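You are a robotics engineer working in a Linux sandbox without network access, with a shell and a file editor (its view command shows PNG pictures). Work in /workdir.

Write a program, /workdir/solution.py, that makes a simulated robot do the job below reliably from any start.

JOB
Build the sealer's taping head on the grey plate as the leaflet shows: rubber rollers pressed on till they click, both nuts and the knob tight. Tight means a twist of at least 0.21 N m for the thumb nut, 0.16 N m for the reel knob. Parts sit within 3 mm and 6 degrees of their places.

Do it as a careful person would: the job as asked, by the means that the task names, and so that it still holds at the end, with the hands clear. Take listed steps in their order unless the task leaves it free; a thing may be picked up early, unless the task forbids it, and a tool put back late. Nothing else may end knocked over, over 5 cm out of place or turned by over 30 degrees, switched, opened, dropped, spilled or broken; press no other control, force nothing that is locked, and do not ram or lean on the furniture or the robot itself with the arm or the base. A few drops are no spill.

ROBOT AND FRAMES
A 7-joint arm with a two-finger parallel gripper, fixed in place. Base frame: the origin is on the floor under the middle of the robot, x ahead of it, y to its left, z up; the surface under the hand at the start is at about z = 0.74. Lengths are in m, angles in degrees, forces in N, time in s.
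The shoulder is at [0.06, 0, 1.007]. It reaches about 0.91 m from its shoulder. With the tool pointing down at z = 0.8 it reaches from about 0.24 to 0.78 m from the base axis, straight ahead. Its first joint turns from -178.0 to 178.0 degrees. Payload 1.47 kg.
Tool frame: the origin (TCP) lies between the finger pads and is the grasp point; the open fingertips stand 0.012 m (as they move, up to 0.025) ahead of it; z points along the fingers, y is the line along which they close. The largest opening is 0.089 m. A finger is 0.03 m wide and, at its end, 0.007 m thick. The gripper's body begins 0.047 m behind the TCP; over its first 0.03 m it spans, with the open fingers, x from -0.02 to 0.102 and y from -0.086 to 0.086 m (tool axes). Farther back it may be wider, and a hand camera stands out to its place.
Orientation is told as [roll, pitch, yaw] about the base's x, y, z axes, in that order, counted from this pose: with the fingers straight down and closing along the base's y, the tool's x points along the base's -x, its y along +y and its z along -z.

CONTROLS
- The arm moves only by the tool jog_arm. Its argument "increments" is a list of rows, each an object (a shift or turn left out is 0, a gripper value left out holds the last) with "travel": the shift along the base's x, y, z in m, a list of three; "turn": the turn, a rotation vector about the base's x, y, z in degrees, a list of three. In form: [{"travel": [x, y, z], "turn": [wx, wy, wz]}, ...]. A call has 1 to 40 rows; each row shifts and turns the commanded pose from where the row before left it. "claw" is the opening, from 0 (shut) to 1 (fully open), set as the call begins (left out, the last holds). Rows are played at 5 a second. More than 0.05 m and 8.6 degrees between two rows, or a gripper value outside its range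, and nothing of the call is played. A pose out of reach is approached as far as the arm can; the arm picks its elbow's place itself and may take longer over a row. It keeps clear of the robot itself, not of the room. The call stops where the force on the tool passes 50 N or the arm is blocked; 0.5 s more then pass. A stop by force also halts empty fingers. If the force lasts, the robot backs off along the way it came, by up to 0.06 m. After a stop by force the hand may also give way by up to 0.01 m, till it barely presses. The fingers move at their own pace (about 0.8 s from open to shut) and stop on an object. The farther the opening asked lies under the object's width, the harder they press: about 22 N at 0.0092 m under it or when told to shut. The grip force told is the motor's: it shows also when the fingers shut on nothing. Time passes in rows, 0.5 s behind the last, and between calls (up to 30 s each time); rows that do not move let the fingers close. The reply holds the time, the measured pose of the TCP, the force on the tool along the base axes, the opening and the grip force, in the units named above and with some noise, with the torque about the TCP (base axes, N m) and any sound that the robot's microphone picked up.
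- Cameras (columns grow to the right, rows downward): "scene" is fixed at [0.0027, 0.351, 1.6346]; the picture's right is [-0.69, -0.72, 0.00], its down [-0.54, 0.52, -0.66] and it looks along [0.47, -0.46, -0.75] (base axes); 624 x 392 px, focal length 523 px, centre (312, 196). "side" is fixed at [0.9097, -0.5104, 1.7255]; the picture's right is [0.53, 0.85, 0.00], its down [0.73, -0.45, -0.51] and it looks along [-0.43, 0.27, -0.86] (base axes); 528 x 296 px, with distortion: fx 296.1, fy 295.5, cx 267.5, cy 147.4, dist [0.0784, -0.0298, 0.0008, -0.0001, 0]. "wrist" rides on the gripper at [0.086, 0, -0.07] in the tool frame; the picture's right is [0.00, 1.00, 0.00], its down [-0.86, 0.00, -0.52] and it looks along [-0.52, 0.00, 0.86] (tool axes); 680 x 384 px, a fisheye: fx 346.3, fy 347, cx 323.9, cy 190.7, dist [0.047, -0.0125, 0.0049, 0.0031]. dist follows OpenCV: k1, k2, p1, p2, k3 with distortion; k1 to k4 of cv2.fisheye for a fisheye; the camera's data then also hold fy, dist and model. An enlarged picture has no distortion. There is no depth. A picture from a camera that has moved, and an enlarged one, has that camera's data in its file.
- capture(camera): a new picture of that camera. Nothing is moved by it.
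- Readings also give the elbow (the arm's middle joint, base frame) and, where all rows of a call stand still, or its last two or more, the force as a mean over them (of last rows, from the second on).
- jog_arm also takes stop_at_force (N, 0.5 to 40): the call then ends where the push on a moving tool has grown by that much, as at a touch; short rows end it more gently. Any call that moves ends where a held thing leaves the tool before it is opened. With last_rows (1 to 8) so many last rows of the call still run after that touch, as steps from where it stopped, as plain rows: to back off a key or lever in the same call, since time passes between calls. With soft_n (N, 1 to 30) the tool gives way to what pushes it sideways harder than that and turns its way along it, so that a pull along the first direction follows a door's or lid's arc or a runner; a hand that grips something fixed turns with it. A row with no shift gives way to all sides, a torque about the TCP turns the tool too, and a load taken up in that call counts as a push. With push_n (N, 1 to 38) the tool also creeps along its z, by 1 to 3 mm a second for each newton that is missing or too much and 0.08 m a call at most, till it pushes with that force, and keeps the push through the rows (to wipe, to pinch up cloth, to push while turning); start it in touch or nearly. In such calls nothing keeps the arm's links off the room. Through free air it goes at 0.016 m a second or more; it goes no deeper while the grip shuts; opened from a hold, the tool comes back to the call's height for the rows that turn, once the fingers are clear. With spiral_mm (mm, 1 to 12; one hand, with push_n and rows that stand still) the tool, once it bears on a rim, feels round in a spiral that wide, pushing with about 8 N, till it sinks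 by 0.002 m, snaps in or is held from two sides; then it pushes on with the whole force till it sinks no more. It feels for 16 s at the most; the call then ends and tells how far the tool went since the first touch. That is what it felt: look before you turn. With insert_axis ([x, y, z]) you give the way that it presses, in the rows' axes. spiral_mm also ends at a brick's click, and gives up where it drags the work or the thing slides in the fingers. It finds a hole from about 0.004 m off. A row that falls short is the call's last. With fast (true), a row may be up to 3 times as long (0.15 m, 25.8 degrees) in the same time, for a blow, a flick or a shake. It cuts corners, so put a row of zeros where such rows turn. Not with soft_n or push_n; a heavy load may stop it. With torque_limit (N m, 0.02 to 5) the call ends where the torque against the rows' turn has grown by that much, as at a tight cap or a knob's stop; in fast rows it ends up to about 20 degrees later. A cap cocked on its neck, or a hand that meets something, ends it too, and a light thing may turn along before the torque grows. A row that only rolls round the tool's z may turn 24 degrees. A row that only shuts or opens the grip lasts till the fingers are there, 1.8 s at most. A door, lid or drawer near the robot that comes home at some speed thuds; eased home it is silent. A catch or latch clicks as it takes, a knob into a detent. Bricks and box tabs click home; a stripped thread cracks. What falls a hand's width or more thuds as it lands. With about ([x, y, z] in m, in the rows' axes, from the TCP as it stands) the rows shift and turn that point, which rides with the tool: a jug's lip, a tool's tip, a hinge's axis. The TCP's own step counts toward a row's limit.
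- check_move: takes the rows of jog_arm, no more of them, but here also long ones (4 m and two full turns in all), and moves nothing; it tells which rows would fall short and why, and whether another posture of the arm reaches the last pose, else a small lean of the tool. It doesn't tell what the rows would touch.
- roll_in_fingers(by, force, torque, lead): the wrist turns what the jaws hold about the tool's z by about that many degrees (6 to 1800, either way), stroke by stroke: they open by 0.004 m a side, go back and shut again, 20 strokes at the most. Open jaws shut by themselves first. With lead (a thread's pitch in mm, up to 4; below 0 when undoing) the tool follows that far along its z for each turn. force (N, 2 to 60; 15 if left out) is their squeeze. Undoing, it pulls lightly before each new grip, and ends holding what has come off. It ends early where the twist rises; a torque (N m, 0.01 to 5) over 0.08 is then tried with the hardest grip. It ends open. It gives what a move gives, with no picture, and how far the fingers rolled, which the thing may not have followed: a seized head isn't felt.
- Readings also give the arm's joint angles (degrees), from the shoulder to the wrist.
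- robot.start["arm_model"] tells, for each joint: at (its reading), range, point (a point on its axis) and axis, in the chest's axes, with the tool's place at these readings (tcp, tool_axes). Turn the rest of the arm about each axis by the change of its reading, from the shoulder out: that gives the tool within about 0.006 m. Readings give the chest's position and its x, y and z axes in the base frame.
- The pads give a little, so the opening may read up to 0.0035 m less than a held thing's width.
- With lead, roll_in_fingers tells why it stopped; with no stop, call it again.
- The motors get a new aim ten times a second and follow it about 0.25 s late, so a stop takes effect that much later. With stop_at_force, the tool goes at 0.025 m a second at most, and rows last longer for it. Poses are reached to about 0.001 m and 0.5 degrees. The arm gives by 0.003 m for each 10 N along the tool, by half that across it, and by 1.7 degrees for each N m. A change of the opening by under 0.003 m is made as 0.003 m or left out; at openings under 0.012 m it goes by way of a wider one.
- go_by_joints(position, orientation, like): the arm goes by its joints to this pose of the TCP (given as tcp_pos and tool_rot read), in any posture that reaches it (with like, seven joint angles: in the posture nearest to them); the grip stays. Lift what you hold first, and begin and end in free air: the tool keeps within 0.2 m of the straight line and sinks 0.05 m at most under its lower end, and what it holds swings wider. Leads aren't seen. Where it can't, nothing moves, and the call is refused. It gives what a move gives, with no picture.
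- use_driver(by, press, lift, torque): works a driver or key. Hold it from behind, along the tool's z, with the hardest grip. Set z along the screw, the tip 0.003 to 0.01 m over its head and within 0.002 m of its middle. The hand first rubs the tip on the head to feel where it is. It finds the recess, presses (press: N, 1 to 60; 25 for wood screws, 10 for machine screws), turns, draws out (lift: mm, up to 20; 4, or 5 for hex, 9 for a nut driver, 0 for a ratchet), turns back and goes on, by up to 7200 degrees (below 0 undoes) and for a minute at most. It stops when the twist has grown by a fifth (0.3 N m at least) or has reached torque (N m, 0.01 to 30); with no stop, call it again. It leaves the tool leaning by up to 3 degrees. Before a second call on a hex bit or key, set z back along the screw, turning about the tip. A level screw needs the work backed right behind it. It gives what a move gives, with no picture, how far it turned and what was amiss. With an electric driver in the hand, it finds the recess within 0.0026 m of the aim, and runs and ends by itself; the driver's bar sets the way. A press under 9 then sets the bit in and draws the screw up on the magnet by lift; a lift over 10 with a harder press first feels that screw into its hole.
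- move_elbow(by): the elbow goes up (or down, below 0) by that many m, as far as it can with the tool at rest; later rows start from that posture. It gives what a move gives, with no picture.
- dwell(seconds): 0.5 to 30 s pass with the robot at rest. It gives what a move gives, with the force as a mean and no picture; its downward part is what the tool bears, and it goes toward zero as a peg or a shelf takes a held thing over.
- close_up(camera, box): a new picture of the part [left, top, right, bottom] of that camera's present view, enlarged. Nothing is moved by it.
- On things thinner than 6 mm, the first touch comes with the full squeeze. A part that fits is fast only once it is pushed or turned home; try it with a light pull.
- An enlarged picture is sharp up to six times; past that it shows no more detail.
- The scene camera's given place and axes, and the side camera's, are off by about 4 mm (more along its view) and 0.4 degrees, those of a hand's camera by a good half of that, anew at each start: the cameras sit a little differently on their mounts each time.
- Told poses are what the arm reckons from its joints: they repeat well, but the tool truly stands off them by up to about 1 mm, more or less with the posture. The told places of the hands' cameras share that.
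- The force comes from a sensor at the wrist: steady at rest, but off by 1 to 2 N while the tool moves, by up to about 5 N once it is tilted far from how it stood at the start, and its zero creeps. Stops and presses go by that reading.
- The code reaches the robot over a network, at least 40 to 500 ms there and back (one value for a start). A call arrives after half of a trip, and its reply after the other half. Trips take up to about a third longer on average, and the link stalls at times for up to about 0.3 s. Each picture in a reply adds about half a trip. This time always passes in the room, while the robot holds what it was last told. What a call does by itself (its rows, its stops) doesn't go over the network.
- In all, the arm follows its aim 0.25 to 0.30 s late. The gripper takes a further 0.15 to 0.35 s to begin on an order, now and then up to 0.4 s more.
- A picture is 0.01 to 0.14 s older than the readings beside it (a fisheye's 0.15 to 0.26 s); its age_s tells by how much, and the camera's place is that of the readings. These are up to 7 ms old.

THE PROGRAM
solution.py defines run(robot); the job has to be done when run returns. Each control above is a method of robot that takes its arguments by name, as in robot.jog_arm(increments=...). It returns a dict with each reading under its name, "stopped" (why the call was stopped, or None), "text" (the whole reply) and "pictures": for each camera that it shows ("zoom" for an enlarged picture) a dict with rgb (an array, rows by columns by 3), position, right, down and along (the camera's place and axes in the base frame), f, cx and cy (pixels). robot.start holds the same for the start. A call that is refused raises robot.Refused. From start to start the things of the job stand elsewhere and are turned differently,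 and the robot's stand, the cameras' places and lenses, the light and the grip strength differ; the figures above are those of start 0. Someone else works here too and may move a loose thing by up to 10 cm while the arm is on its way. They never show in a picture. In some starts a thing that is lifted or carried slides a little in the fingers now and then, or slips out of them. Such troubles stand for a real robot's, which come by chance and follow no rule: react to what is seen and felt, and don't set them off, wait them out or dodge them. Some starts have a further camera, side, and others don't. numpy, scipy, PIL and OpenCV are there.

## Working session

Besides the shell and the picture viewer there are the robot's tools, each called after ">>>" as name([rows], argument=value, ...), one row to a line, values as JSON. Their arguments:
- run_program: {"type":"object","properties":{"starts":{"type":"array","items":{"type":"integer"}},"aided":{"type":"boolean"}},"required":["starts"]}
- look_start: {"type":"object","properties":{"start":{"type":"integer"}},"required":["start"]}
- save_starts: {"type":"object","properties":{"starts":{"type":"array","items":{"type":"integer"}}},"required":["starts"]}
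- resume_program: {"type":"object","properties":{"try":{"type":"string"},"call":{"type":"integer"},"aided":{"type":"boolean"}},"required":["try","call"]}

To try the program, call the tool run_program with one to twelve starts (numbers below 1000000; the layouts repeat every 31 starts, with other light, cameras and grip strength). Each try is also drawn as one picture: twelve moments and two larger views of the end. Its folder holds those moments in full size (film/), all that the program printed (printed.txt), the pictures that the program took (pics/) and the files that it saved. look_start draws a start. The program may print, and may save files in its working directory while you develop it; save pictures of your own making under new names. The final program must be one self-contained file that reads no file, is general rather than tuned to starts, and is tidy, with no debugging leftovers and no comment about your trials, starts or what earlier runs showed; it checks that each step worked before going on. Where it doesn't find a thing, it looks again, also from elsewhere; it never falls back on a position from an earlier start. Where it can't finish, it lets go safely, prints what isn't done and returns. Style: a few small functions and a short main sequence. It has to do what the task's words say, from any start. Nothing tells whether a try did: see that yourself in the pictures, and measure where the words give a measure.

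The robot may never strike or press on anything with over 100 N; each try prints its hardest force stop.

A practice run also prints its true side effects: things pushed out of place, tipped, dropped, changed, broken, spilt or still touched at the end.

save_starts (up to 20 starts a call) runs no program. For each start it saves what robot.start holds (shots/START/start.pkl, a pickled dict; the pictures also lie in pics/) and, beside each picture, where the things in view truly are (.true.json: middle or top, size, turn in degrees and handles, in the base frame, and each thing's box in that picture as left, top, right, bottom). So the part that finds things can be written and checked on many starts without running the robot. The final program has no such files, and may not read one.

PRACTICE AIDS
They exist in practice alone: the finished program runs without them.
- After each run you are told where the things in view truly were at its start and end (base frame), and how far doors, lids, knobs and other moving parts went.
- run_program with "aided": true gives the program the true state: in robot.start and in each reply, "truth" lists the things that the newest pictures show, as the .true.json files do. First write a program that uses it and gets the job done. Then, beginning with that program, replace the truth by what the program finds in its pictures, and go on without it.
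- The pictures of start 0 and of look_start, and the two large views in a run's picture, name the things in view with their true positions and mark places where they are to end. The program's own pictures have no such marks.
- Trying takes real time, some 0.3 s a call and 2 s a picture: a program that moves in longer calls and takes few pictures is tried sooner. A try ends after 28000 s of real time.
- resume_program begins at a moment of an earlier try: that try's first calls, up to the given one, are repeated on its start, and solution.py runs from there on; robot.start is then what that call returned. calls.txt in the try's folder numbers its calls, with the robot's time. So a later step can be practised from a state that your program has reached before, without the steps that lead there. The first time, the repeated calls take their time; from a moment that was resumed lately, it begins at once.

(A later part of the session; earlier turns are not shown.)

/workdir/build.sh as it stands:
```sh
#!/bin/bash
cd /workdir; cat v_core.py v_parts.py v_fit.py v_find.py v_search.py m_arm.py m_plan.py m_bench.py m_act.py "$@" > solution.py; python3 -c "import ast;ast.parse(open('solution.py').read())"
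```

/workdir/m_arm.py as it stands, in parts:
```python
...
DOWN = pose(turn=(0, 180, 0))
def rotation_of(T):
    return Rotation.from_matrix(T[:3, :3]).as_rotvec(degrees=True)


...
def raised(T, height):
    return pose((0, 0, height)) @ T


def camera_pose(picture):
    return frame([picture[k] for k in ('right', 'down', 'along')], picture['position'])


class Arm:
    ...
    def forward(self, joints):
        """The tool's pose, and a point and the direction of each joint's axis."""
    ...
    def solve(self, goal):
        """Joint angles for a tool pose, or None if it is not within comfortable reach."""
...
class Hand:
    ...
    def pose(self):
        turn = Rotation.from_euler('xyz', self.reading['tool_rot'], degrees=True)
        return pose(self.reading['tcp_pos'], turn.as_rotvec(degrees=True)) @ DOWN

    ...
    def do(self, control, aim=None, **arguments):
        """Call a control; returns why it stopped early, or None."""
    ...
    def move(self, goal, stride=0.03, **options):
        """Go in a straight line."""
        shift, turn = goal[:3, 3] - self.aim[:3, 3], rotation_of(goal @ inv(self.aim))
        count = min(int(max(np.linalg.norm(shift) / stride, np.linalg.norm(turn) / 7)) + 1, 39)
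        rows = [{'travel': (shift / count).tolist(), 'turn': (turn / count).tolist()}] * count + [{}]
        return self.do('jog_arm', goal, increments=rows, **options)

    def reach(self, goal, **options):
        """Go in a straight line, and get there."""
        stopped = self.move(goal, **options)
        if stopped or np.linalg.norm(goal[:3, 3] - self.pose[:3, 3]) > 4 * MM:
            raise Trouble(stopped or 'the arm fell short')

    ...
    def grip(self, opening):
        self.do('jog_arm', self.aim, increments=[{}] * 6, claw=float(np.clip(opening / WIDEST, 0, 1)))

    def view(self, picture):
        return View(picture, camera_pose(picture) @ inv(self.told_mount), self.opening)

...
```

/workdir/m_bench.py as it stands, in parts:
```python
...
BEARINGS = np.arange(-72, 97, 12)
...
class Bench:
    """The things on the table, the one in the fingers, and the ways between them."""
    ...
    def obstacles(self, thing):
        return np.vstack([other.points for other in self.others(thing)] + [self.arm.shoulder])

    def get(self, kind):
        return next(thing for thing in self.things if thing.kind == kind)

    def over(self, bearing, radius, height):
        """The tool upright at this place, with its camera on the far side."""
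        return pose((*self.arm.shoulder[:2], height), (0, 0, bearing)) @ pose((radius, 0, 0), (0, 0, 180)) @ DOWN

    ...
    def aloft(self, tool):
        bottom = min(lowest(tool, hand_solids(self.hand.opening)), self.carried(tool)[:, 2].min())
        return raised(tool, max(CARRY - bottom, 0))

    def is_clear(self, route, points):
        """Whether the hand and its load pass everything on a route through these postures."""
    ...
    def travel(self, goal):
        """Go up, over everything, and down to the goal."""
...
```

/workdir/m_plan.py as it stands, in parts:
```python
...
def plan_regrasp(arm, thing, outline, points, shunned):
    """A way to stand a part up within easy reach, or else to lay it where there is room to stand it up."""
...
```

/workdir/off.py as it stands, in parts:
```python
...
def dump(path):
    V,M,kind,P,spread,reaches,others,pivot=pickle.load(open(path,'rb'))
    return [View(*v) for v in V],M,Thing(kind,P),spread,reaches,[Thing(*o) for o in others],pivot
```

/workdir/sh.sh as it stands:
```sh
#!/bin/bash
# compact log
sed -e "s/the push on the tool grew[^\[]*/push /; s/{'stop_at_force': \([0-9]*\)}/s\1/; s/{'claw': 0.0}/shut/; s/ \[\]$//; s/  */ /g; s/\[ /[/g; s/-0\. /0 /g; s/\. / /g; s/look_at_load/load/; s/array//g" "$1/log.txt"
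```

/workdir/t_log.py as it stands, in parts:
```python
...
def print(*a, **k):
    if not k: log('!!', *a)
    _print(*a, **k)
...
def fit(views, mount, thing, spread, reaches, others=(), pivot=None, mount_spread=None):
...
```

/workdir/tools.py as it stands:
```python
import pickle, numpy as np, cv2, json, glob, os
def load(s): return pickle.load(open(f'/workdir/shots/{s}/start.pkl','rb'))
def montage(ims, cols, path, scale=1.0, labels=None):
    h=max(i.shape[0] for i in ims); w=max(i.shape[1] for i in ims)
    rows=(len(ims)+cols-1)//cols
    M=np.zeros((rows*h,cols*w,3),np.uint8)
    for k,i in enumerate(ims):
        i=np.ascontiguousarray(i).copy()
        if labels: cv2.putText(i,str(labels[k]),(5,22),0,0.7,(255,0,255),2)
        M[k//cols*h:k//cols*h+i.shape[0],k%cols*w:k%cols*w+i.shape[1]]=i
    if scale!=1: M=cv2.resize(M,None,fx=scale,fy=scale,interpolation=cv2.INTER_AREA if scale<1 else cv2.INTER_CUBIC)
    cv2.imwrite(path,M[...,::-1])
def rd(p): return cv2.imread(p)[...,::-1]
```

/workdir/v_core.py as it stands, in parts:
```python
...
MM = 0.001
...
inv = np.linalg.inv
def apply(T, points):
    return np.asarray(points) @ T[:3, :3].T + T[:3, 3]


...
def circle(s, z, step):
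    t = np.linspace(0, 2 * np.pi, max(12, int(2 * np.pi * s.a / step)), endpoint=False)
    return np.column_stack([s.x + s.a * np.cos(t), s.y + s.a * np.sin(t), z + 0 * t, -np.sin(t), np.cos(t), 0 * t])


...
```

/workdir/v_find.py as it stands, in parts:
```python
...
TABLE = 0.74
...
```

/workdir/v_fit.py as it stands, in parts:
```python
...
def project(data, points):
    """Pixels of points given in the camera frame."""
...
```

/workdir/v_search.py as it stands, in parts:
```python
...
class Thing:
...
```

View /workdir/runs/018_start108/film.png

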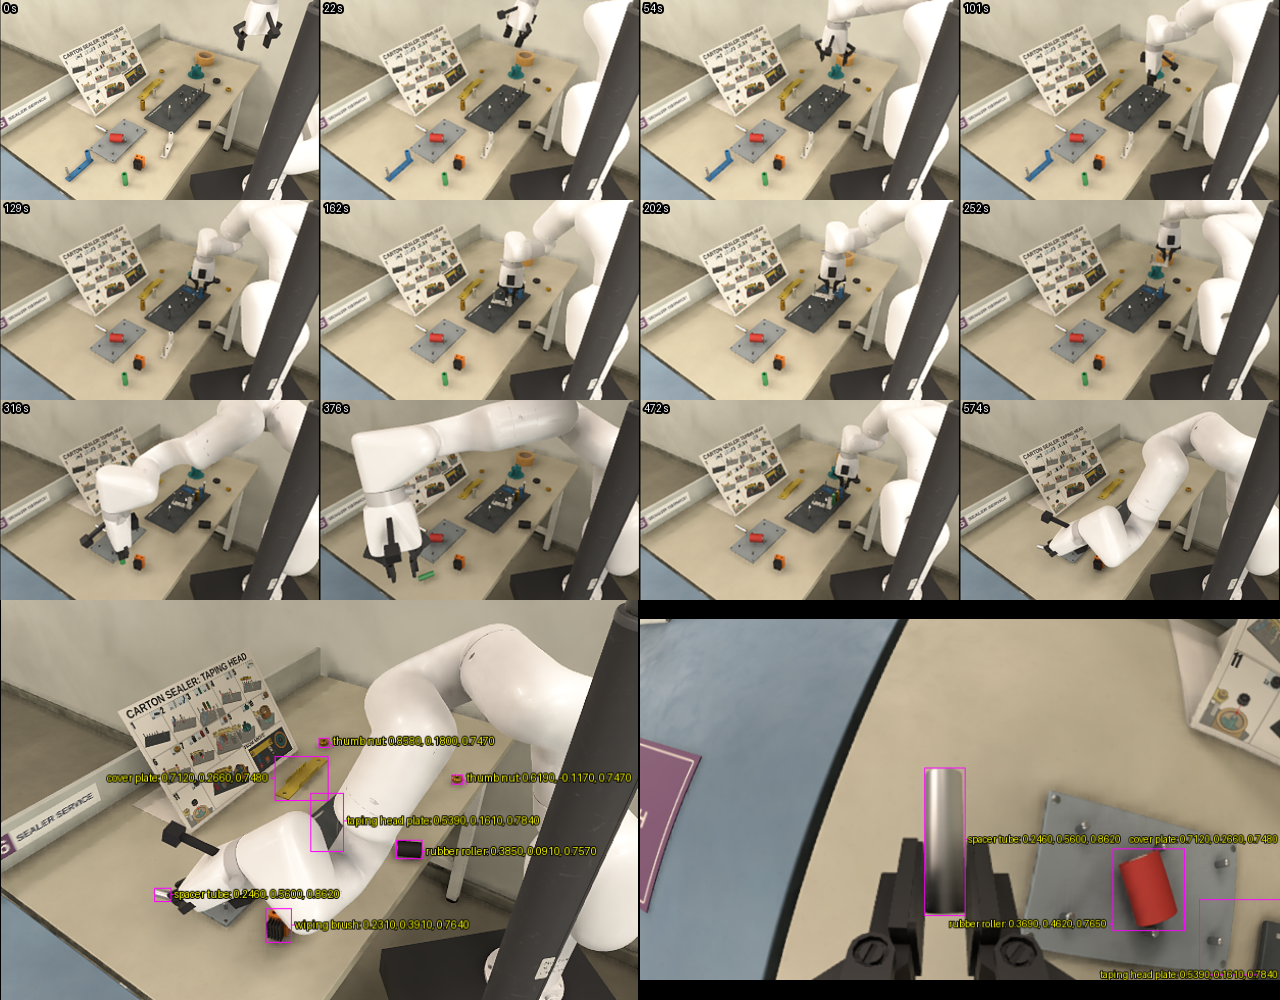

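```bash
cd /workdir; ./sh.sh runs/018_start108 | cut -c1-260 | tail -n 22 | head -14; echo; ./sh.sh runs/018_start94 | cut -c1-260 | tail -n 24 | head -16; tail -5 runs/018_start94/calls.txt
```

```text
 322 TAKE spacer [454.8 520.9 748.6] tilt 10/80 merit 54 [53 46 0 86 -3 38 17.]
 326 fit confirm spacer [-0.8 -0.4 -0.1 -6.7 7.4 5.8] 0.93 
 329 fit confirm spacer [-0.3 0.1 -0.2 0.2 -0.2 -0.1] 0.95 
 332 jog_ shut F [0.5 0.7 4.6] z 25.4 w 15.5 g 28 
 336 fit load spacer [0.5 -0.9 0 0 -0.2 0 ] 0.92 
 338 jog_ s4 F [-0.1 0.5 0.5] z 25.2 w 15.5 g 28 stopped in row 9: the force on the tool changed by as much as was aske
 340 STEP spacer clock 545 wall 668 cpu 76
 340 TAKE spacer [245 560 748.] tilt 50/90 merit 45 [82 39 0 136 24 -45 -3.]
 345 fit confirm spacer [0.6 -2.1 0.8 -1.1 0.6 -0.3] 0.89 
 348 fit confirm spacer [0.1 0.2 0.4 0.4 -0.2 0 ] 0.87 
 351 jog_ shut F [0.4 0.3 -0.2] z 31.0 w 15.8 g 28 
 353 !! trouble: go_by_joints was refused: it found no way there; nothing moved
 354 !! trouble: go_by_joints was refused: it found no way there; nothing moved
 355 !! trouble: go_by_joints was refused: it found no way there; nothing moved

 361 fit confirm red roller [-0.6 0 0 0 0 0.2] 1.00 
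 364 jog_ shut F [0 -0.4 0 ] z 50.3 w 34.0 g 28 
 368 fit load red roller [0.9 -0.9 0 0.2 0.2 0 ] 0.89 
 368 fit put_on long arm [-1.4 0.4 0 0 0 0.4] 0.57 
 370 jog_ s10 F [-0.4 -0.7 0.8] z 69.2 w 34.0 g 28 stopped in row 13: the force on the tool changed by as much as was ask
 374 fit check_seat red roller [1.1 1.2 0.3 0.1 0.3 0 ] 1.00 
 374 STEP black roller clock 627 wall 812 cpu 79
 374 TAKE black roller [60.6 532.6 756 ] tilt 50/85 merit 45 [84 37 0 146 -13 -53 -1.]
 380 fit confirm black roller [-0.6 -0.1 2.1 3.9 0.5 0.1] 0.95 TRUE [0 2.5 -1.1] tilt 90/89
 383 fit confirm black roller [-0.1 0.1 -0.4 0.8 0.1 0 ] 0.88 TRUE [0 2.4 -0.7] tilt 90/90
 386 jog_ shut F [-0.7 -0.2 2 ] z 25.9 w 34.0 g 28 
 388 !! trouble: go_by_joints was refused: it found no way there; nothing moved
 389 !! trouble: go_by_joints was refused: it found no way there; nothing moved
 390 !! trouble: go_by_joints was refused: it found no way there; nothing moved
 391 !! trouble: go_by_joints was refused: it found no way there; nothing moved
 392 !! trouble: go_by_joints was refused: it found no way there; nothing moved
383 642.6 s close_up
384 643.7 s jog_arm
385 644.7 s jog_arm
386 647.3 s jog_arm
387 648.9 s jog_arm
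```

View /workdir/runs/018_start94/film.png

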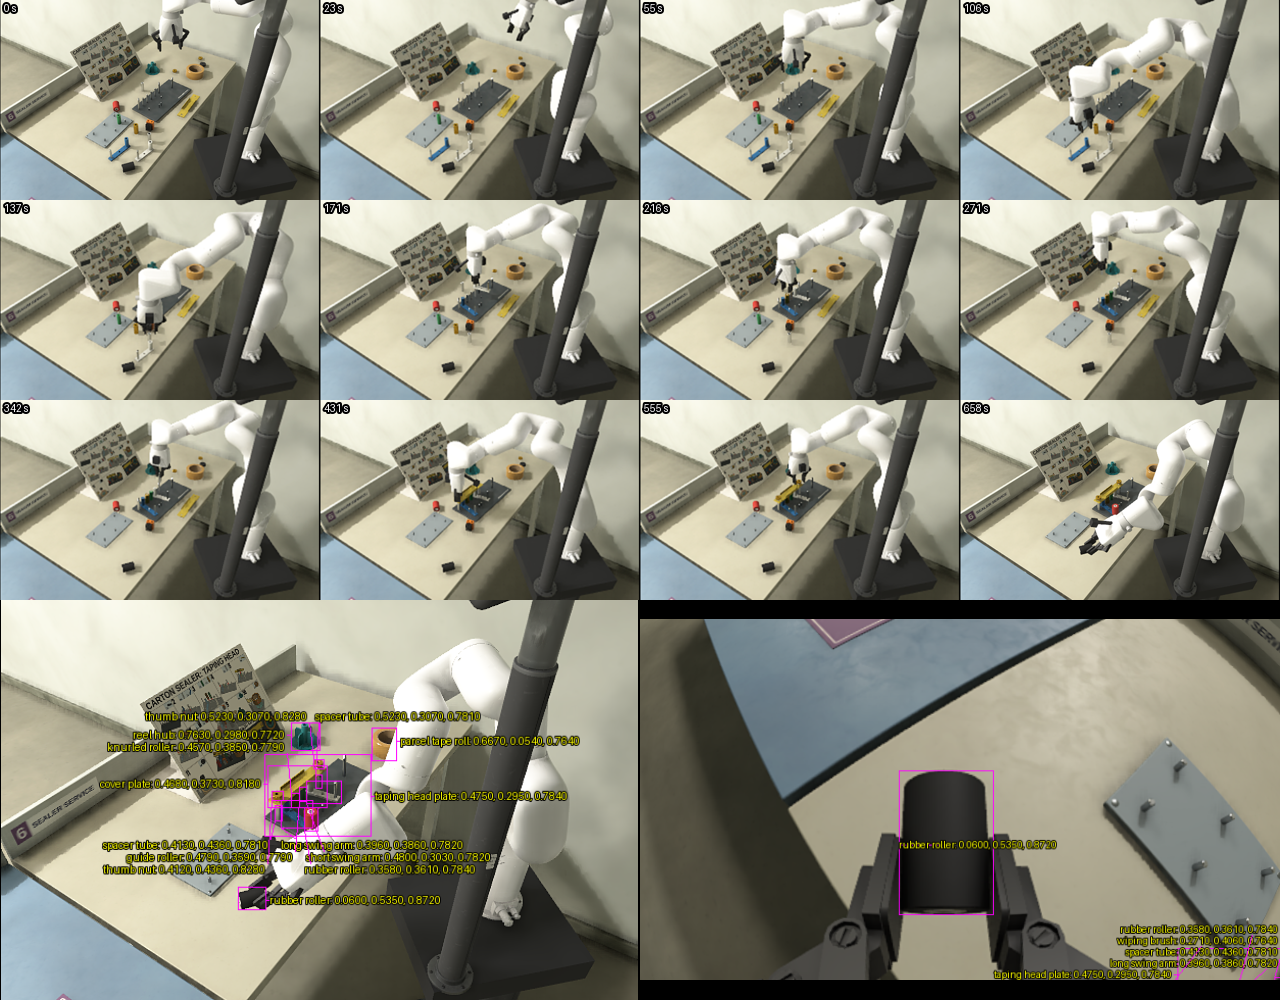

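```bash
cd /workdir; cat > tmp/w1.py <<'E'
import sys; sys.path.insert(0,'/workdir')
from off import *
ims=[];lab=[]
for n in range(20):
    s=load(n); p=s['pictures']['scene']; C=camera_pose(p)
    res=.006
    x,y=np.meshgrid(np.arange(-.3,1.3,res),np.arange(1.2,-1.1,-res)); P=np.dstack([x,y,x*0+TABLE])
    L=apply(inv(C),P); u=project(p,L); im=cv2.remap(np.ascontiguousarray(p['rgb']),u.astype(np.float32),None,cv2.INTER_LINEAR); im[L[...,2]<.1]=0
    px=lambda q:(int((q[0]+.3)/res),int((1.2-q[1])/res))
    for b in BEARINGS: cv2.circle(im,px((.06+.53*np.cos(np.radians(b)),.53*np.sin(np.radians(b)))),2,(255,0,0),-1)
    cv2.circle(im,px((.06,0)),4,(0,0,255),-1); cv2.circle(im,px(s['tcp_pos']),3,(0,200,0),-1)
    ims.append(im);lab.append(n)
montage(ims,7,'tmp/w1.png',1,lab)
E
python3 tmp/w1.py
```

```text
(no output)
```

View /workdir/tmp/w1.png

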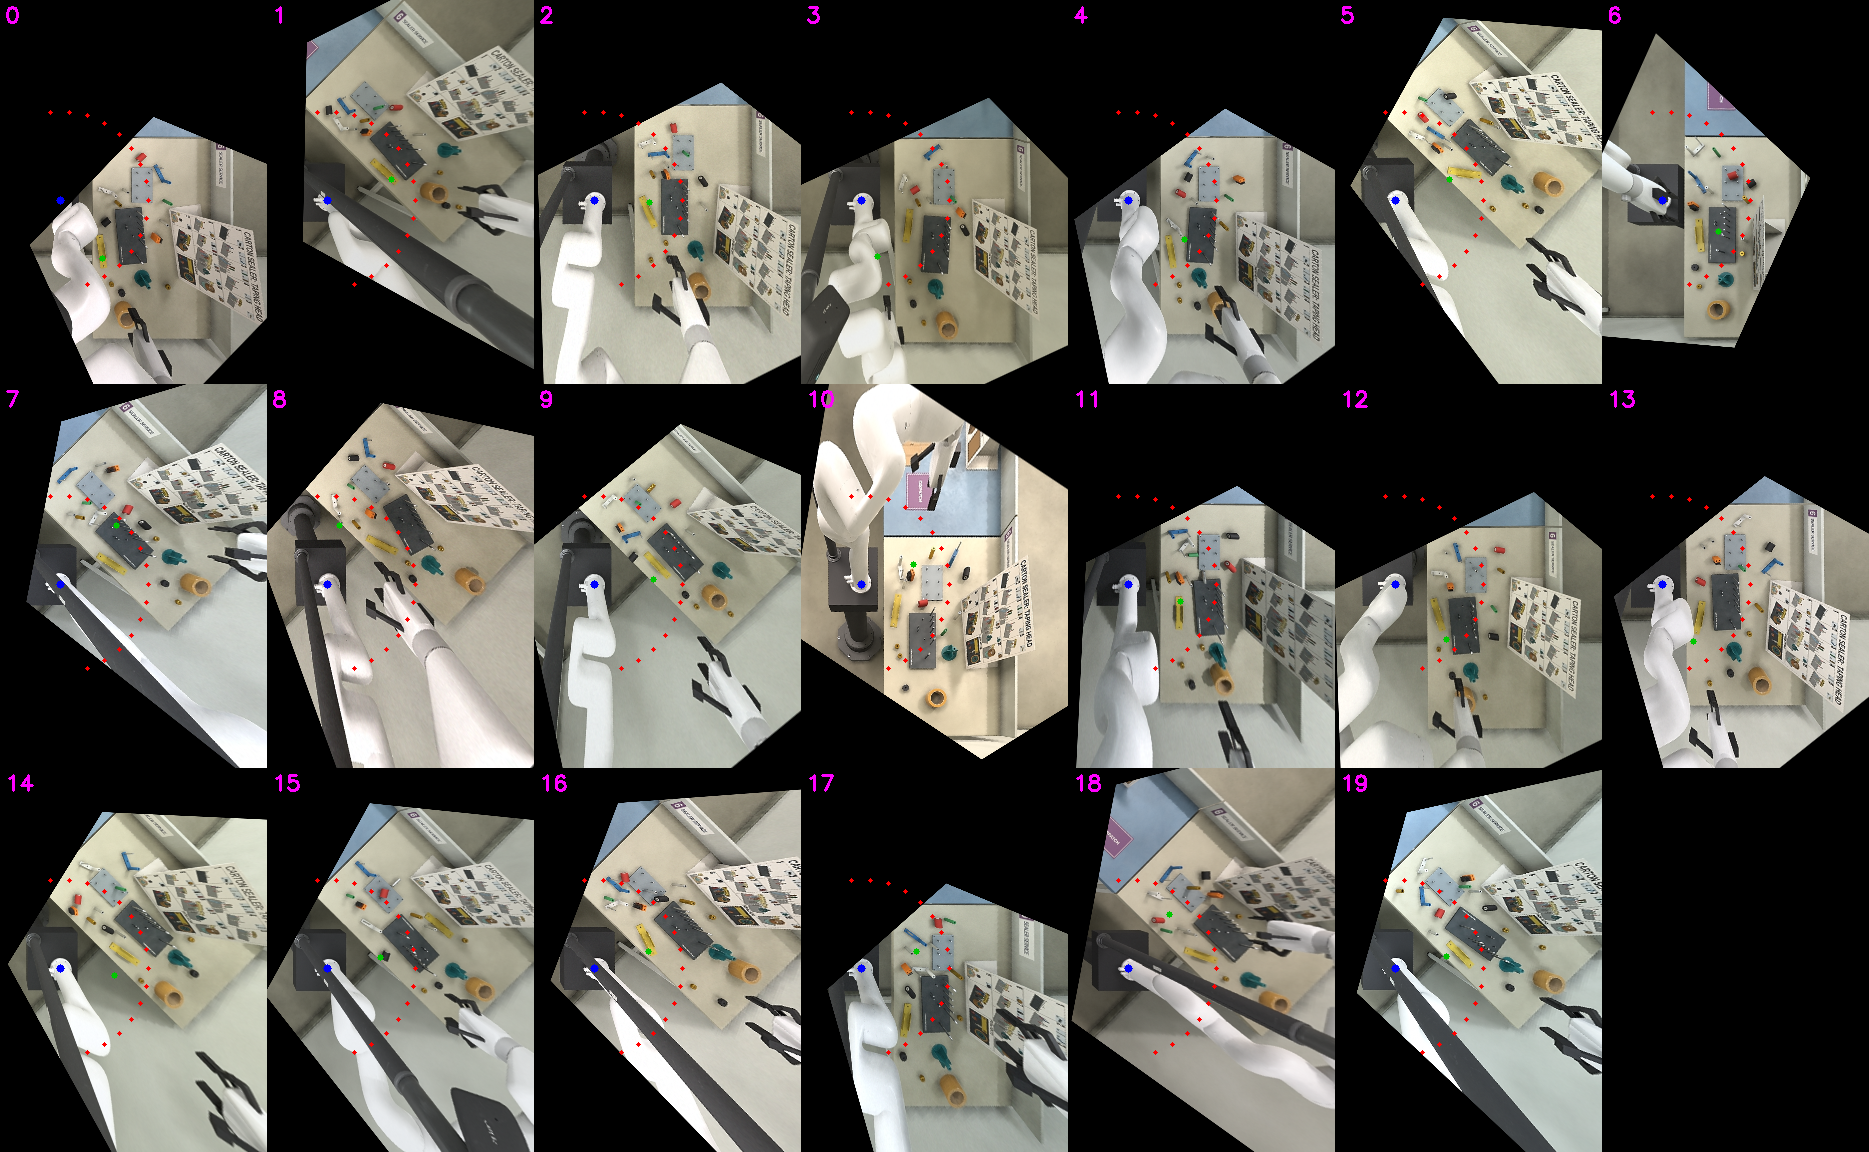

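```bash
cd /workdir; ./sh.sh runs/018_start101 | cut -c1-175 | sed 's/the force on the tool changed.*//' | awk '/STEP nut/{f=1} f' | grep -v "confirm\|STEP" | head -100
```

```text
 235 TAKE nut [720 211.7 748.5] tilt 0/0 merit 60 [18 60 0 59 0 61 3.]
 245 jog_ shut F [-0.4 0.8 0.1] z 27.2 w 27.9 g 28 
 249 fit load nut [-2.7 0.5 -0.1 0.1 -0.1 0 ] 0.60 
 249 fit put_on plate [0.8 -2.1 0 0 0 0 ] 0.60 
 251 jog_ s10 F [-0.4 0.9 0.9] z 107.9 w 27.9 g 28 stopped in row 6: 
 252 roll {} F [-0.8 0.6 0.6] z 106.8 w 41.6 g 0 ['fingers rolled: 360.0']
 255 fit check_seat nut [0.4 0.6 0.3 -0.1 0.1 0 ] 0.22 TRUE [1 1.3 5.9] tilt 0/0
 255 TAKE nut [524.8 127.2 748.5] tilt 0/0 merit 59 [15 21 0 126 0 33 0.]
 265 jog_ shut F [-0.3 0.6 0.1] z 27.4 w 27.9 g 28 
 269 fit load nut [-2.3 0.5 -0.1 0 -0.1 0 ] 0.64 
 269 fit put_on plate [-0.4 1.2 0 0 0 0 ] 0.69 
 271 jog_ s10 F [0.1 0.7 -0.6] z 112.5 w 27.9 g 28 stopped in row 5: 
 272 roll {} F [-0.6 0.4 0.2] z 113.4 w 41.6 g 0 ['fingers rolled: 360.0']
 275 fit check_seat nut [0.1 0 -0.8 0 0.1 0 ] 0.22 TRUE [-0.1 0.9 7.3] tilt 0/0
 275 TAKE red roller [412.7 700.7 757.9] tilt 33/90 merit 35 [71 69 0 48 -37 51 -72.]
 285 jog_ shut F [-0.9 0.5 -0.2] z 36.6 w 34.0 g 28 
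 290 fit load red roller [0.3 0.6 0.3 0.2 -0.2 0.8] 0.96 
 292 jog_ s4 F [-0.3 -0.5 0.9] z 41.1 w 34.0 g 28 stopped in row 10: 
 294 TAKE red roller [155 545 765.1] tilt 0/0 merit 60 [80 29 0 108 0 42 5.]
 305 jog_ shut F [-1.2 0.5 0.2] z 50.0 w 33.6 g 28 
 309 fit load red roller [-2.1 0.6 -0.1 0.2 -0.2 0 ] 0.74 
 309 fit put_on long arm [-1.5 -0.4 0 0 0 -0.5] 0.90 
 311 jog_ s10 F [-0.7 0.7 -0.2] z 120.4 w 33.6 g 28 stopped in row 4: 
 314 jog_ s10 F [-0.1 0.7 0.1] z 120.4 w 33.6 g 27 stopped in row 4: 
 317 jog_ s10 F [-0.7 0.7 -0.6] z 92.6 w 33.6 g 28 stopped in row 9: 
 320 jog_ s10 F [-0.1 0.6 -0.5] z 93.9 w 33.6 g 28 stopped in row 9: 
 323 jog_ s10 F [-0.6 0.6 -0.8] z 83.8 w 33.6 g 28 stopped in row 11: 
 324 jog_ s32 F [-7.1 -5.4 19.1] z 69.2 w 33.6 g 28 ['heard: snap']
 327 fit check_seat red roller [-0.1 -0.3 -0.1 -0.3 -0.5 0 ] 1.00 
 327 TAKE black roller [206.6 750.3 756.6] tilt 34/89 merit 34 [87 64 0 57 -41 50 -65.]
 338 jog_ shut F [-1 0.5 0.3] z 36.8 w 34.4 g 28 
 343 fit load black roller [0.1 0.4 0.1 0.6 -0.6 1.9] 0.91 
 345 jog_ s4 F [0 0 0.8] z 41.2 w 34.0 g 28 stopped in row 10: 
 347 TAKE black roller [155 545 765.1] tilt 0/0 merit 60 [80 29 0 108 0 42 5.]
 358 jog_ shut F [-1.2 0.9 0.9] z 49.9 w 34.0 g 28 
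 362 fit load black roller [-1.7 0.6 0 0 -0.2 0 ] 0.81 
 362 fit put_on short arm [-1.7 0.1 0 0 0 -0.3] 0.88 
 364 jog_ s10 F [-0.4 0.6 0.1] z 120.3 w 33.6 g 28 stopped in row 4: 
 367 jog_ s10 F [-0.4 0.5 -0.1] z 93.4 w 33.6 g 28 stopped in row 9: 
 370 jog_ s10 F [-0.6 0.6 -0.2] z 96.8 w 33.6 g 28 stopped in row 9: 
 373 jog_ s10 F [-0.1 1.1 0.1] z 119.5 w 33.6 g 28 stopped in row 4: 
 376 jog_ s10 F [-0.5 0.5 -0.4] z 120.6 w 33.6 g 28 stopped in row 4: 
 379 jog_ s10 F [-0.6 0.8 0.6] z 106.8 w 33.6 g 28 stopped in row 7: 
 382 jog_ s10 F [0.1 1.4 -0.2] z 105.4 w 33.6 g 28 stopped in row 7: 
 385 jog_ s10 F [-1.1 0.8 0.8] z 122.4 w 33.6 g 28 stopped in row 4: 
 388 jog_ s10 F [-0.5 0.8 1 ] z 122.2 w 33.6 g 28 stopped in row 4: 
 391 jog_ s10 F [-0.9 0.4 0.8] z 122.0 w 33.6 g 28 stopped in row 3: 
 394 jog_ s10 F [-0.8 0.5 1 ] z 121.6 w 33.6 g 28 stopped in row 4: 
 397 jog_ s10 F [-0.6 0.6 0.2] z 118.9 w 33.6 g 28 stopped in row 4: 
 400 jog_ s10 F [-0.8 0.4 0.3] z 109.4 w 33.6 g 28 stopped in row 6: 
 403 jog_ s10 F [0.2 0.7 0 ] z 109.1 w 33.6 g 28 stopped in row 6: 
 406 jog_ s10 F [-0.8 0.1 0.8] z 122.0 w 33.6 g 28 stopped in row 4: 
 409 jog_ s10 F [-0.1 1.1 1.3] z 122.5 w 33.6 g 28 stopped in row 3: 
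 410 !! trouble: the black roller does not go on
 414 fit load black roller [1.2 0.5 0 -0.2 -0.1 0 ] 0.23 TRUE [-2.1 -1.5 0.8] tilt 171/0
 416 jog_ s4 F [-0.8 0.5 0.9] z 52.0 w 33.6 g 28 stopped in row 9: 
 418 TAKE black roller [185 470 765.1] tilt 0/0 merit 60 [75 19 0 125 0 36 0.]
 428 jog_ shut F [-0.4 0.5 1.5] z 50.1 w 33.6 g 28 
 432 fit load black roller [-1.6 0.6 -0.1 -0.2 -0.1 0 ] 0.73 
 432 fit put_on short arm [1.3 -0.3 0 0 0 -0.8] 0.92 
 434 jog_ s10 F [-0.8 0.3 0 ] z 119.5 w 33.6 g 28 stopped in row 4: 
 441 fit check_seat black roller [-1.2 0.1 -0.8 0 0.1 0 ] 0.98 
 441 TAKE brush [300.1 429.3 764.2] tilt 0/0 merit 51 [62 20 0 124 0 37 -99.]
 452 jog_ shut F [-0.7 0.7 0.3] z 49.9 w 34.0 g 29 
 456 fit load brush [-0.7 0.7 0 0.1 0.3 0 ] 0.87 
 456 fit put_on plate [-0.8 0.2 0 0 0 0 ] 0.79 
 458 jog_ s10 F [-1.4 0.3 0.9] z 84.8 w 34.0 g 28 stopped in row 4: 
 461 jog_ s10 F [-0.5 1 0.6] z 85.9 w 34.0 g 28 stopped in row 4: 
 464 jog_ s10 F [-0.3 0.8 0.7] z 85.6 w 34.0 g 28 stopped in row 4: 
 467 jog_ s10 F [-0.4 0.4 0.7] z 85.9 w 34.0 g 28 stopped in row 4: 
 470 jog_ s10 F [-1 -0.3 0.2] z 83.9 w 34.0 g 28 stopped in row 4: 
 476 fit check_seat brush [-0.6 0.9 -0.1 0 0 0.2] 0.94 
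 476 TAKE hub [658.6 118.4 758.2] tilt 0/0 merit 57 [11 37 0 92 0 52 -43.]
 487 jog_ shut F [-0.3 0.6 1.1] z 72.3 w 22.0 g 28 
 491 fit load hub [-2.3 0.6 0.1 -0.1 -0.3 -0.2] 0.70 
 491 fit put_on plate [-0.3 -0.3 0 0 0 0 ] 1.00 
 496 fit check_seat hub [-0.5 -0.4 -1.5 0 -0.2 -0.1] 0.84 
 496 TAKE tape [866.7 33.3 764 ] tilt 25/0 merit 52 [-1 67 0 50 1 38 -3.]
 507 jog_ shut F [-1.6 1 0.5] z 53.7 w 19.6 g 28 
 511 fit load tape [0.4 0.6 -0.2 1 -0.9 0.3] 0.49 TRUE [-1.8 -1.6 -2.5] tilt 0/1
 513 jog_ s4 F [-1 0.4 -1.3] z 55.8 w 19.6 g 28 stopped in row 8: 
 515 TAKE tape [695 110 764.] tilt 0/0 merit 44 [6 49 0 74 0 57 -24.]
 525 jog_ shut F [-0.2 0.8 0.8] z 54.3 w 18.4 g 28 
 529 fit load tape [-0.9 0.6 0.2 -0.1 -0.1 -0.1] 0.82 
 529 fit put_on plate [0.1 0.9 0 0 0 -0.1] 0.88 
 534 fit check_seat tape [0.9 1.3 -0.7 -0.2 0.2 0 ] 0.99 
 534 TAKE knob [548.9 38.1 752.3] tilt 0/0 merit 60 [4 22 0 124 0 34 4.]
 545 jog_ shut F [-0.8 0.6 0.9] z 28.4 w 39.5 g 28 
 549 fit load knob [-1.9 0.4 -0.1 0 -0.1 0 ] 0.30 
 549 fit put_on plate [0.3 0.5 0 0 0 0 ] 0.87 
 551 jog_ s10 F [-2.5 -0.3 0.3] z 113.6 w 39.5 g 27 stopped in row 4: 
 554 jog_ s10 F [-1.1 0.6 1.9] z 115.0 w 39.5 g 28 stopped in row 4: 
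 557 jog_ s10 F [-0.1 -0.6 -3.6] z 111.2 w 39.5 g 27 stopped in row 4: 
 558 roll {} F [-0.9 0.6 0.9] z 114.5 w 58.7 g 0 ['fingers rolled: 360.0']
 561 fit check_seat knob [0.2 0.2 -2.7 0 0.1 0 ] 0.17 TRUE [25.5 -7.3 -15.8] tilt 127/0
 562 !! the taping head is built
```

```bash
cd /workdir; ./sh.sh runs/018_start101 | cut -c1-175 | sed 's/the force on the tool changed.*//' | grep -v "STEP\|locate\|check_seat" | head -40; cat > tmp/h1.py <<'E'
import sys; sys.path.insert(0,'/workdir')
from off import *
d=sys.argv[1]
fs=sorted(glob.glob(d+'/f*.pkl'))
for i,f in enumerate(fs):
    if 'look_at_load' in f and 'confirm' in fs[i-1]:
        out=[]
        for g in (fs[i-2],fs[i-1],f):
            V,M,t,sp,re,ot,pv=dump(g)
            P,_,sh=fit(V,M,t,sp,re,ot,pv)
            out.append(inv(V[0].tool)@P[:,3]/MM)
            P2,_,sh2=fit(V,M,Thing(t.kind,P),(5,5,5,.2,.2,1),(3,2,1,1),ot)
            out.append(inv(V[0].tool)@P2[:,3]/MM)
        print(os.path.basename(f)[:5],t.kind.ljust(14),*[o[:3].round(1) for o in out[2:]],V[0].data.get('age_s'))
E
python3 tmp/h1.py runs/018_start101 | head -14
```

```text
 58 fit calibrate plate [2.6 -2.2 0 -0.1 0.4 0.1] 0.49 [-2 1.2 3.4 -0.2 -0.2 -0.2] 
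 58 TAKE long arm [292.8 801.5 756 ] tilt 25/0 merit 52 [73 63 0 56 -2 35 5.]
 63 fit confirm long arm [0.2 0.5 0 -0.1 0 0.3] 0.93 
 66 fit confirm long arm [0.4 0.7 0 0 0 0.1] 0.86 
 69 jog_ shut F [-0.3 -0.2 0.6] z 57.2 w 18.1 g 28 
 74 fit load long arm [-2.4 0.6 0.2 0.1 -0.8 -0.4] 0.80 
 76 jog_ s4 F [-0.9 0.5 0.3] z 57.5 w 18.1 g 28 stopped in row 10: 
 78 TAKE long arm [727.3 53.7 756 ] tilt 0/0 merit 56 [3 43 0 83 0 54 78.]
 82 fit confirm long arm [2.5 1.4 0 -0.1 0.1 0 ] 0.88 
 85 fit confirm long arm [0.4 -0.2 0 -0.1 0.1 0 ] 0.91 
 88 jog_ shut F [0.1 0.6 0.2] z 59.5 w 18.1 g 28 
 92 fit load long arm [-0.3 0.3 0 -0.3 0 -0.6] 0.85 
 92 fit put_on plate [1.2 -0.4 0 0 0 0 ] 0.58 
 97 TAKE short arm [99.1 480.2 757.1] tilt 0/0 merit 56 [85 13 0 132 0 35 106.]
 102 fit confirm short arm [-0.7 0.8 0 -0.1 0 0 ] 0.94 
 105 fit confirm short arm [0.3 0.5 0 -0.1 0 0 ] 0.89 
 108 jog_ shut F [-0.6 0.1 0.1] z 59.1 w 18.1 g 28 
 112 fit load short arm [-1.1 0.5 -0.1 -0.2 0 -0.3] 0.87 
 112 fit put_on plate [-0.1 0.4 0 0 0 0 ] 0.65 
 117 TAKE knurled roller [211.8 368.5 767.6] tilt 0/0 merit 58 [68 5 0 144 0 32 -22.]
 122 fit confirm knurled roller [-0.1 0.2 0 0 0 0 ] 0.87 
 125 fit confirm knurled roller [0.3 0.1 0 0 0 0 ] 0.86 
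 128 jog_ shut F [-0.4 0.3 0.3] z 57.3 w 21.7 g 28 
 132 fit load knurled roller [-1.7 0.5 -0.1 0 0.1 0 ] 0.71 
 132 fit put_on plate [-0.8 0.1 0 0 0 -0.1] 0.82 
 137 TAKE guide roller [184.8 589.9 767.5] tilt 0/0 merit 56 [78 37 0 94 0 49 -27.]
 142 fit confirm guide roller [0 0 0 0 0 0.] 0.98 
 145 fit confirm guide roller [-0.2 0.4 0 0 0 0 ] 0.98 
 148 jog_ shut F [-0.4 0.9 0.3] z 58.1 w 18.8 g 28 
 152 fit load guide roller [-1.3 0.6 0 0 -0.2 0 ] 0.77 
 152 fit put_on plate [1.6 0.4 0 0 0 0 ] 0.73 
 154 jog_ s10 F [-0.7 0.6 0.3] z 124.0 w 18.8 g 28 stopped in row 4: 
 157 jog_ s10 F [-0.5 0.4 1 ] z 126.0 w 18.8 g 28 stopped in row 4: 
 160 jog_ s10 F [-0.7 0 0.4] z 123.9 w 18.8 g 28 stopped in row 4: 
 166 TAKE spacer [372 611.7 777 ] tilt 0/0 merit 55 [63 54 0 62 0 64 33.]
 171 fit confirm spacer [-0.4 0.2 0 0 0 0.1] 0.94 
 174 fit confirm spacer [0.1 0.1 0 0 0 0.1] 0.96 
 177 jog_ shut F [-0.9 0.4 0.3] z 69.2 w 15.6 g 28 
 181 fit load spacer [-2.3 0.6 -0.1 0.1 -0.2 0 ] 0.84 
 181 fit put_on plate [-0.7 -0.6 0 0 0 0 ] 0.84 
f0074 long arm       [-19.9   0.5  54.1] [-20.7   0.4  55.1] [-21.6   0.8  54.2] [-21.8   0.7  54.6] 0.205
f0092 long arm       [-0.2  1.6 59.3] [-0.6  1.6 59.8] [-0.1  0.8 59.3] [-0.   0.8 59.2] 0.224
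f0112 short arm      [-2.   0.5 59. ] [-1.7  0.6 58.8] [-1.4  0.8 58.8] [-1.1  0.8 58.6] 0.217
f0132 knurled roller [-1.4 -0.7 58.4] [-0.  -0.8 57.1] [-1.2  0.4 57.2] [-0.2  0.4 56.2] 0.229
f0152 guide roller   [-0.9 -1.1 58.1] [-0.9 -1.1 58.1] [-1.   0.7 58.1] [-0.9  0.7 57.9] 0.227
f0181 spacer         [-2.   0.3 60.9] [-2.2  0.3 61.2] [-2.2  0.4 61.1] [-2.1  0.4 61. ] 0.212
f0201 spacer         [-1.4 -0.6 61.4] [-1.2 -0.6 61.1] [-1.2  0.5 61.2] [-0.8  0.5 60.7] 0.232
f0221 cover          [-0.7  1.5 25.7] [-0.4  1.5 25.3] [-1.5  0.4 25.8] [-1.5  0.4 25.8] 0.233
f0249 nut            [-1.6  0.7 27.9] [-0.2  0.6 26.5] [-2.2  0.4 27.1] [-0.5  0.6 25.2] 0.203
f0269 nut            [-2.3  0.7 27.4] [-0.9  0.8 26. ] [-2.5  0.5 27.3] [-0.8  0.7 25.8] 0.227
f0290 red roller     [-27.6  -2.6  38.3] [-27.5  -2.6  38.2] [-27.3   0.   38.7] [-27.7  -0.   39.1] 0.214
f0309 red roller     [-1.3 -0.5 49.9] [-1.2 -0.5 49.8] [-2.5  0.5 49.9] [-2.5  0.5 49.9] 0.202
f0343 black roller   [16.4 -2.6 12.8] [16.5 -2.6 12.7] [-28.   -0.7  38.9] [-28.3  -0.8  39.1] 0.218
f0362 black roller   [-1.7 -1.  49.9] [-1.7 -1.  49.9] [-1.7  0.7 49.9] [-1.7  0.7 50. ] 0.231
```

```bash
cd /workdir; cat > t_e5.py <<'E'

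np.set_printoptions(precision=2, suppress=True, linewidth=220)
def vec(T): return np.r_[T[:3, 3] / MM, rotation_of(T)]
def run(robot):
    b = Bench(robot); h = b.hand; F = open('log.txt', 'w')
    print('told', vec(h.told_mount), h.reading['joint angles'], file=F)
    for bearing, r, tw in ((40, .5, 0), (40, .5, 90), (40, .5, -90), (40, .5, 150), (10, .65, 0), (10, .65, 90), (70, .35, 0), (70, .35, -90)):
        g = b.over(bearing, r, TABLE + .2) @ pose(turn=(0, 0, tw))
        b.travel(g)
        p1 = h.pose
        for k in range(2):
            g = raised(g, -.03); h.reach(g, stop_at_force=6) if k else h.reach(g)
            z = robot.close_up(camera='wrist', box=[200, 100, 400, 300]); w = robot.capture(camera='wrist')
            print(bearing, tw, 'read-cmd', vec(inv(g) @ h.pose), 'zoom', vec(inv(h.pose) @ h.view(z['pictures']['zoom']).tool), 'wrist', vec(inv(h.pose) @ h.view(w['pictures']['wrist']).tool)[:3], w.get('tcp_pos'), h.reading['tcp_pos'], file=F)
    print(z.keys(), w.keys(), file=F)
E
./build.sh t_e5.py
```

```text
(no output)
```

>>> run_program(starts=[101])

```text
start 101: the program ran to its end; ended at 100 s after 64 calls; force stops 0; side effects: none; picture: runs/019_start101/film.png
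truly, at the start (base frame, m): taping head plate middle [0.533, 0.352, 0.784], turned -61.0 degrees; long swing arm middle [0.292, 0.811, 0.77], turned 100.0 degrees; short swing arm middle [0.098, 0.489, 0.77], turned 98.0 degrees; knurled roller middle [0.211, 0.369, 0.767], turned -172.0 degrees; guide roller middle [0.184, 0.59, 0.767], turned -40.0 degrees; spacer tube middle [0.115, 0.398, 0.769], turned 150.0 degrees; spacer tube middle [0.372, 0.612, 0.777], turned -14.0 degrees; wiping brush middle [0.3, 0.429, 0.764], turned 70.0 degrees; cover plate middle [0.378, 0.23, 0.748], turned 153.0 degrees; reel hub middle [0.659, 0.118, 0.772], turned 144.0 degrees; parcel tape roll middle [0.868, 0.032, 0.764], turned -53.0 degrees; rubber roller middle [0.413, 0.702, 0.757], turned -100.0 degrees; rubber roller middle [0.206, 0.752, 0.757], turned -89.0 degrees; thumb nut middle [0.72, 0.211, 0.747], turned -114.0 degrees; thumb nut middle [0.525, 0.127, 0.747], turned -163.0 degrees; reel knob middle [0.549, 0.037, 0.75], turned -137.0 degrees
truly, at the end (base frame, m): taping head plate middle [0.533, 0.352, 0.784], turned -61.0 degrees; long swing arm middle [0.292, 0.811, 0.77], turned 100.0 degrees; short swing arm middle [0.098, 0.489, 0.77], turned 98.0 degrees; knurled roller middle [0.211, 0.369, 0.767], turned -172.0 degrees; guide roller middle [0.184, 0.59, 0.767], turned -40.0 degrees; spacer tube middle [0.115, 0.398, 0.769], turned 150.0 degrees; spacer tube middle [0.372, 0.612, 0.777], turned -14.0 degrees; wiping brush middle [0.3, 0.429, 0.764], turned 70.0 degrees; cover plate middle [0.378, 0.23, 0.748], turned 153.0 degrees; reel hub middle [0.659, 0.118, 0.772], turned 144.0 degrees; parcel tape roll middle [0.868, 0.032, 0.764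], turned -53.0 degrees; rubber roller middle [0.413, 0.702, 0.757], turned -100.0 degrees; rubber roller middle [0.206, 0.752, 0.757], turned -89.0 degrees; thumb nut middle [0.72, 0.211, 0.747], turned -114.0 degrees; thumb nut middle [0.525, 0.127, 0.747], turned -163.0 degrees; reel knob middle [0.549, 0.037, 0.75], turned -137.0 degrees
```

```bash
cd /workdir; cat runs/019_start101/log.txt | sed 's/  */ /g; s/\[ /[/g' | cut -c1-260
```

```text
told [84.75 0.31 -70.81 -24.48 -24.4 87.53] [46.2, -10.8, -0.5, 105.1, -0.1, 85.9, -134.2]
40 0 read-cmd [0.27 -0.04 0.4 -0.1 -0.1 -0.1 ] zoom [1.85 -0.29 -0.26 0.01 0.06 0.08] wrist [1.85 -0.3 -0.26] None [0.4431, 0.3218, 0.9096]
40 0 read-cmd [0.12 -0.17 0.2 -0.1 -0.1 -0.1 ] zoom [2.21 -0.1 -0.38 -0. 0.05 0.08] wrist [2.28 -0.18 -0.47] None [0.4429, 0.3218, 0.8798]
40 90 read-cmd [0.38 0.48 -0.3 0. 0.2 -0. ] zoom [1.02 -1.43 0.08 0.12 0.05 0.07] wrist [1.01 -1.57 -0.02] None [0.4428, 0.321, 0.9103]
40 90 read-cmd [0.25 0.63 0.4 0.1 0.2 -0. ] zoom [0.95 -1.87 -0.25 0.02 0.03 0.08] wrist [0.96 -1.87 -0.25] None [0.4426, 0.321, 0.8796]
40 -90 read-cmd [0.02 -0.01 0.1 -0. 0.3 -0. ] zoom [0.89 0.63 0.14 0.01 0.06 0.03] wrist [0.89 0.66 -0.05] None [0.4429, 0.3216, 0.9099]
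40 -90 read-cmd [0.17 0.12 -0.4 -0. 0.3 -0. ] zoom [0.82 0.73 0.23 0. 0.05 0.02] wrist [0.75 0.81 0.13] None [0.4429, 0.3218, 0.8804]
40 150 read-cmd [0.16 0.18 -0.3 0.2 -0. -0.2 ] zoom [-0.16 -0.94 0.09 0.06 -0.01 0.03] wrist [-0.16 -0.94 0.08] None [0.4427, 0.3215, 0.9103]
40 150 read-cmd [0.3 0.55 -0.1 0.2 -0.1 -0.2 ] zoom [0.15 -1.29 0.19 0.07 0.09 0.04] wrist [0.05 -1.27 0.18] None [0.4423, 0.3215, 0.8801]
10 0 read-cmd [0.34 0.23 -0.3 0.3 -0.1 0.2 ] zoom [1.73 -0.85 -0.03 0.01 0.01 -0. ] wrist [1.73 -0.85 -0.03] None [0.7004, 0.1129, 0.9103]
10 0 read-cmd [-0.32 -0.08 0.2 0.3 -0.1 0.2 ] zoom [2.16 -0.86 -0.11 0.02 0.02 -0.02] wrist [2.15 -0.87 -0.12] None [0.6997, 0.1131, 0.8798]
10 90 read-cmd [0.36 0.09 0.1 -0.1 0. -0.1 ] zoom [0.62 -1.11 -0.17 0.03 0.08 0.02] wrist [0.62 -1.11 -0.18] None [0.7, 0.1127, 0.9099]
10 90 read-cmd [0.03 0.23 0.2 -0.1 0. -0.1 ] zoom [0.5 -1.44 -0.15 0.03 0.1 0.02] wrist [0.5 -1.45 -0.25] None [0.6998, 0.113, 0.8798]
70 0 read-cmd [0. -0.01 0.1 0. 0.1 -0. ] zoom [1.74 0.39 -0.32 0. 0.09 0.03] wrist [1.74 0.39 -0.31] None [0.1796, 0.3291, 0.9099]
70 0 read-cmd [-0.22 -0.03 -0.1 0. 0.1 -0. ] zoom [1.76 0.47 0.17 -0. 0.07 0.04] wrist [1.8 0.56 0.07] None [0.1795, 0.3289, 0.8801]
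70 -90 read-cmd [0.01 0. -0.3 -0.1 -0. 0.2 ] zoom [0.35 0.49 0.06 0.03 0.1 -0.01] wrist [0.34 0.5 0.06] None [0.1796, 0.3291, 0.9103]
70 -90 read-cmd [-0.02 -0.09 0.5 -0.1 -0. 0.2 ] zoom [0.24 0.53 -0.36 0.02 0.09 -0. ] wrist [0.24 0.54 -0.36] None [0.1796, 0.329, 0.8795]
dict_keys(['stopped', 'text', '3.20 times; it has an f, cx and cy of its own', 'pictures']) dict_keys(['stopped', 'text', 'taken', 'pictures'])
```

```bash
cd /workdir
cat > tmp/r1.py <<'E'
import sys; sys.path.insert(0,'/workdir')
from off import *
class R:
    start=load(1)
b=Bench(R); mount,told,white,outline,things,k=pickle.load(open('runs/018_start94/state0374.pkl','rb'))
for kind,P,f in things: b.things.append(Thing(kind,P))
t=b.get('black roller'); pts=b.obstacles(t)
way=plan_regrasp(b.arm,t,outline,pts,[])
b.load=t; b.held=inv(way.tool)@way.place; b.hand.reading=dict(b.hand.reading,gripper_width=.034)
a=b.aloft(way.tool); goal=raised(way.goal@inv(b.held),.04); top=b.aloft(goal)
leave,enter=(b.over(b.arm.bearing(T[:3,3]),.45,TABLE+.25) for T in (a,goal))
S=dict(a=a,top=top,leave=leave,enter=enter); Q={k:b.arm.solve(T) for k,T in S.items()}
for k in S: print(k,vec(S[k]),Q[k])
for u,v in (('a','top'),('a','leave'),('a','enter'),('leave','top'),('enter','top')):
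    P=np.array([b.arm.forward(q)[0][:3,3] for q in np.linspace(Q[u],Q[v],30)]); d=P[-1]-P[0]; s=np.clip((P-P[0])@d/(d@d),0,1)
    print(u,v,'sink',(min(P[0,2],P[-1,2])-P[:,2].min()).round(3),'dev',np.linalg.norm(P-P[0]-s[:,None]*d,axis=1).max().round(3),b.is_clear([Q[u],Q[v]],pts[pts[:,2]>TABLE+.05]))
pickle.dump(S,open('tmp/r1.pkl','wb'))
E
python3 tmp/r1.py
```

```text
a [  63.2   510.94  882.16  -90.54 -102.03  -42.53] [ 81.32  10.24   0.   152.56 -21.64 -33.99   8.17]
top [ 95.   537.69 902.03 107.28 107.28 -33.83] [ 87.14  53.48   0.    47.9   -1.78 113.58  -3.06]
leave [ 62.81 449.99 990.   127.68 126.88  -0.  ] [ 89.66  -4.53   0.   118.2    0.    66.34   0.02]
enter [ 89.23 449.05 990.   131.35 123.08  -0.  ] [ 86.3   -4.53   0.   118.2    0.    66.34   0.02]
a top sink 0.058 dev 0.117 False
a leave sink 0.002 dev 0.045 True
a enter sink 0.002 dev 0.055 True
leave top sink 0.0 dev 0.03 True
enter top sink 0.0 dev 0.029 True
```

```bash
cd /workdir; python3 - <<'E'
import pickle,numpy as np
S=pickle.load(open('tmp/r1.pkl','rb'))
open('t_e6.py','w').write('''
np.set_printoptions(precision=1, suppress=True, linewidth=220)
S = {k: np.array(v) for k, v in %r.items()}
def run(robot):
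    b = Bench(robot); h = b.hand; F = open('log.txt', 'w', buffering=1)
    def q(): return np.array(h.reading['joint angles'])
    def attempt(name, T, like=True):
        try:
            angles = Rotation.from_matrix((T @ DOWN)[:3, :3]).as_euler('xyz', degrees=True)
            k = dict(like=b.arm.solve(T).tolist()) if like else {}
            h.do('go_by_joints', T, position=T[:3, 3].tolist(), orientation=angles.tolist(), **k); print(name, 'ok', q(), file=F); return True
        except Trouble as e: print(name, e, q(), file=F)
    h.grip(.034)
    for dz in (0, .02, .05):
        attempt('leave', S['leave'])
        A = raised(S['a'], dz)
        if attempt('a%%s' %% dz, A): attempt(' back', S['leave'])
    attempt('a', S['a']); h.reach(raised(S['a'], -.04)); print(q(), file=F); h.reach(S['a']); print(q(), file=F)
    attempt(' back', S['leave']) or attempt(' back nolike', S['leave'], False) or attempt(' up', raised(S['a'], .05))
    h.move(S['leave']); print('jog', q(), h.reading['stopped'], file=F)
    attempt('top', S['top'])
''' % {k:v.tolist() for k,v in S.items()})
E
./build.sh t_e6.py
```

```text
(no output)
```

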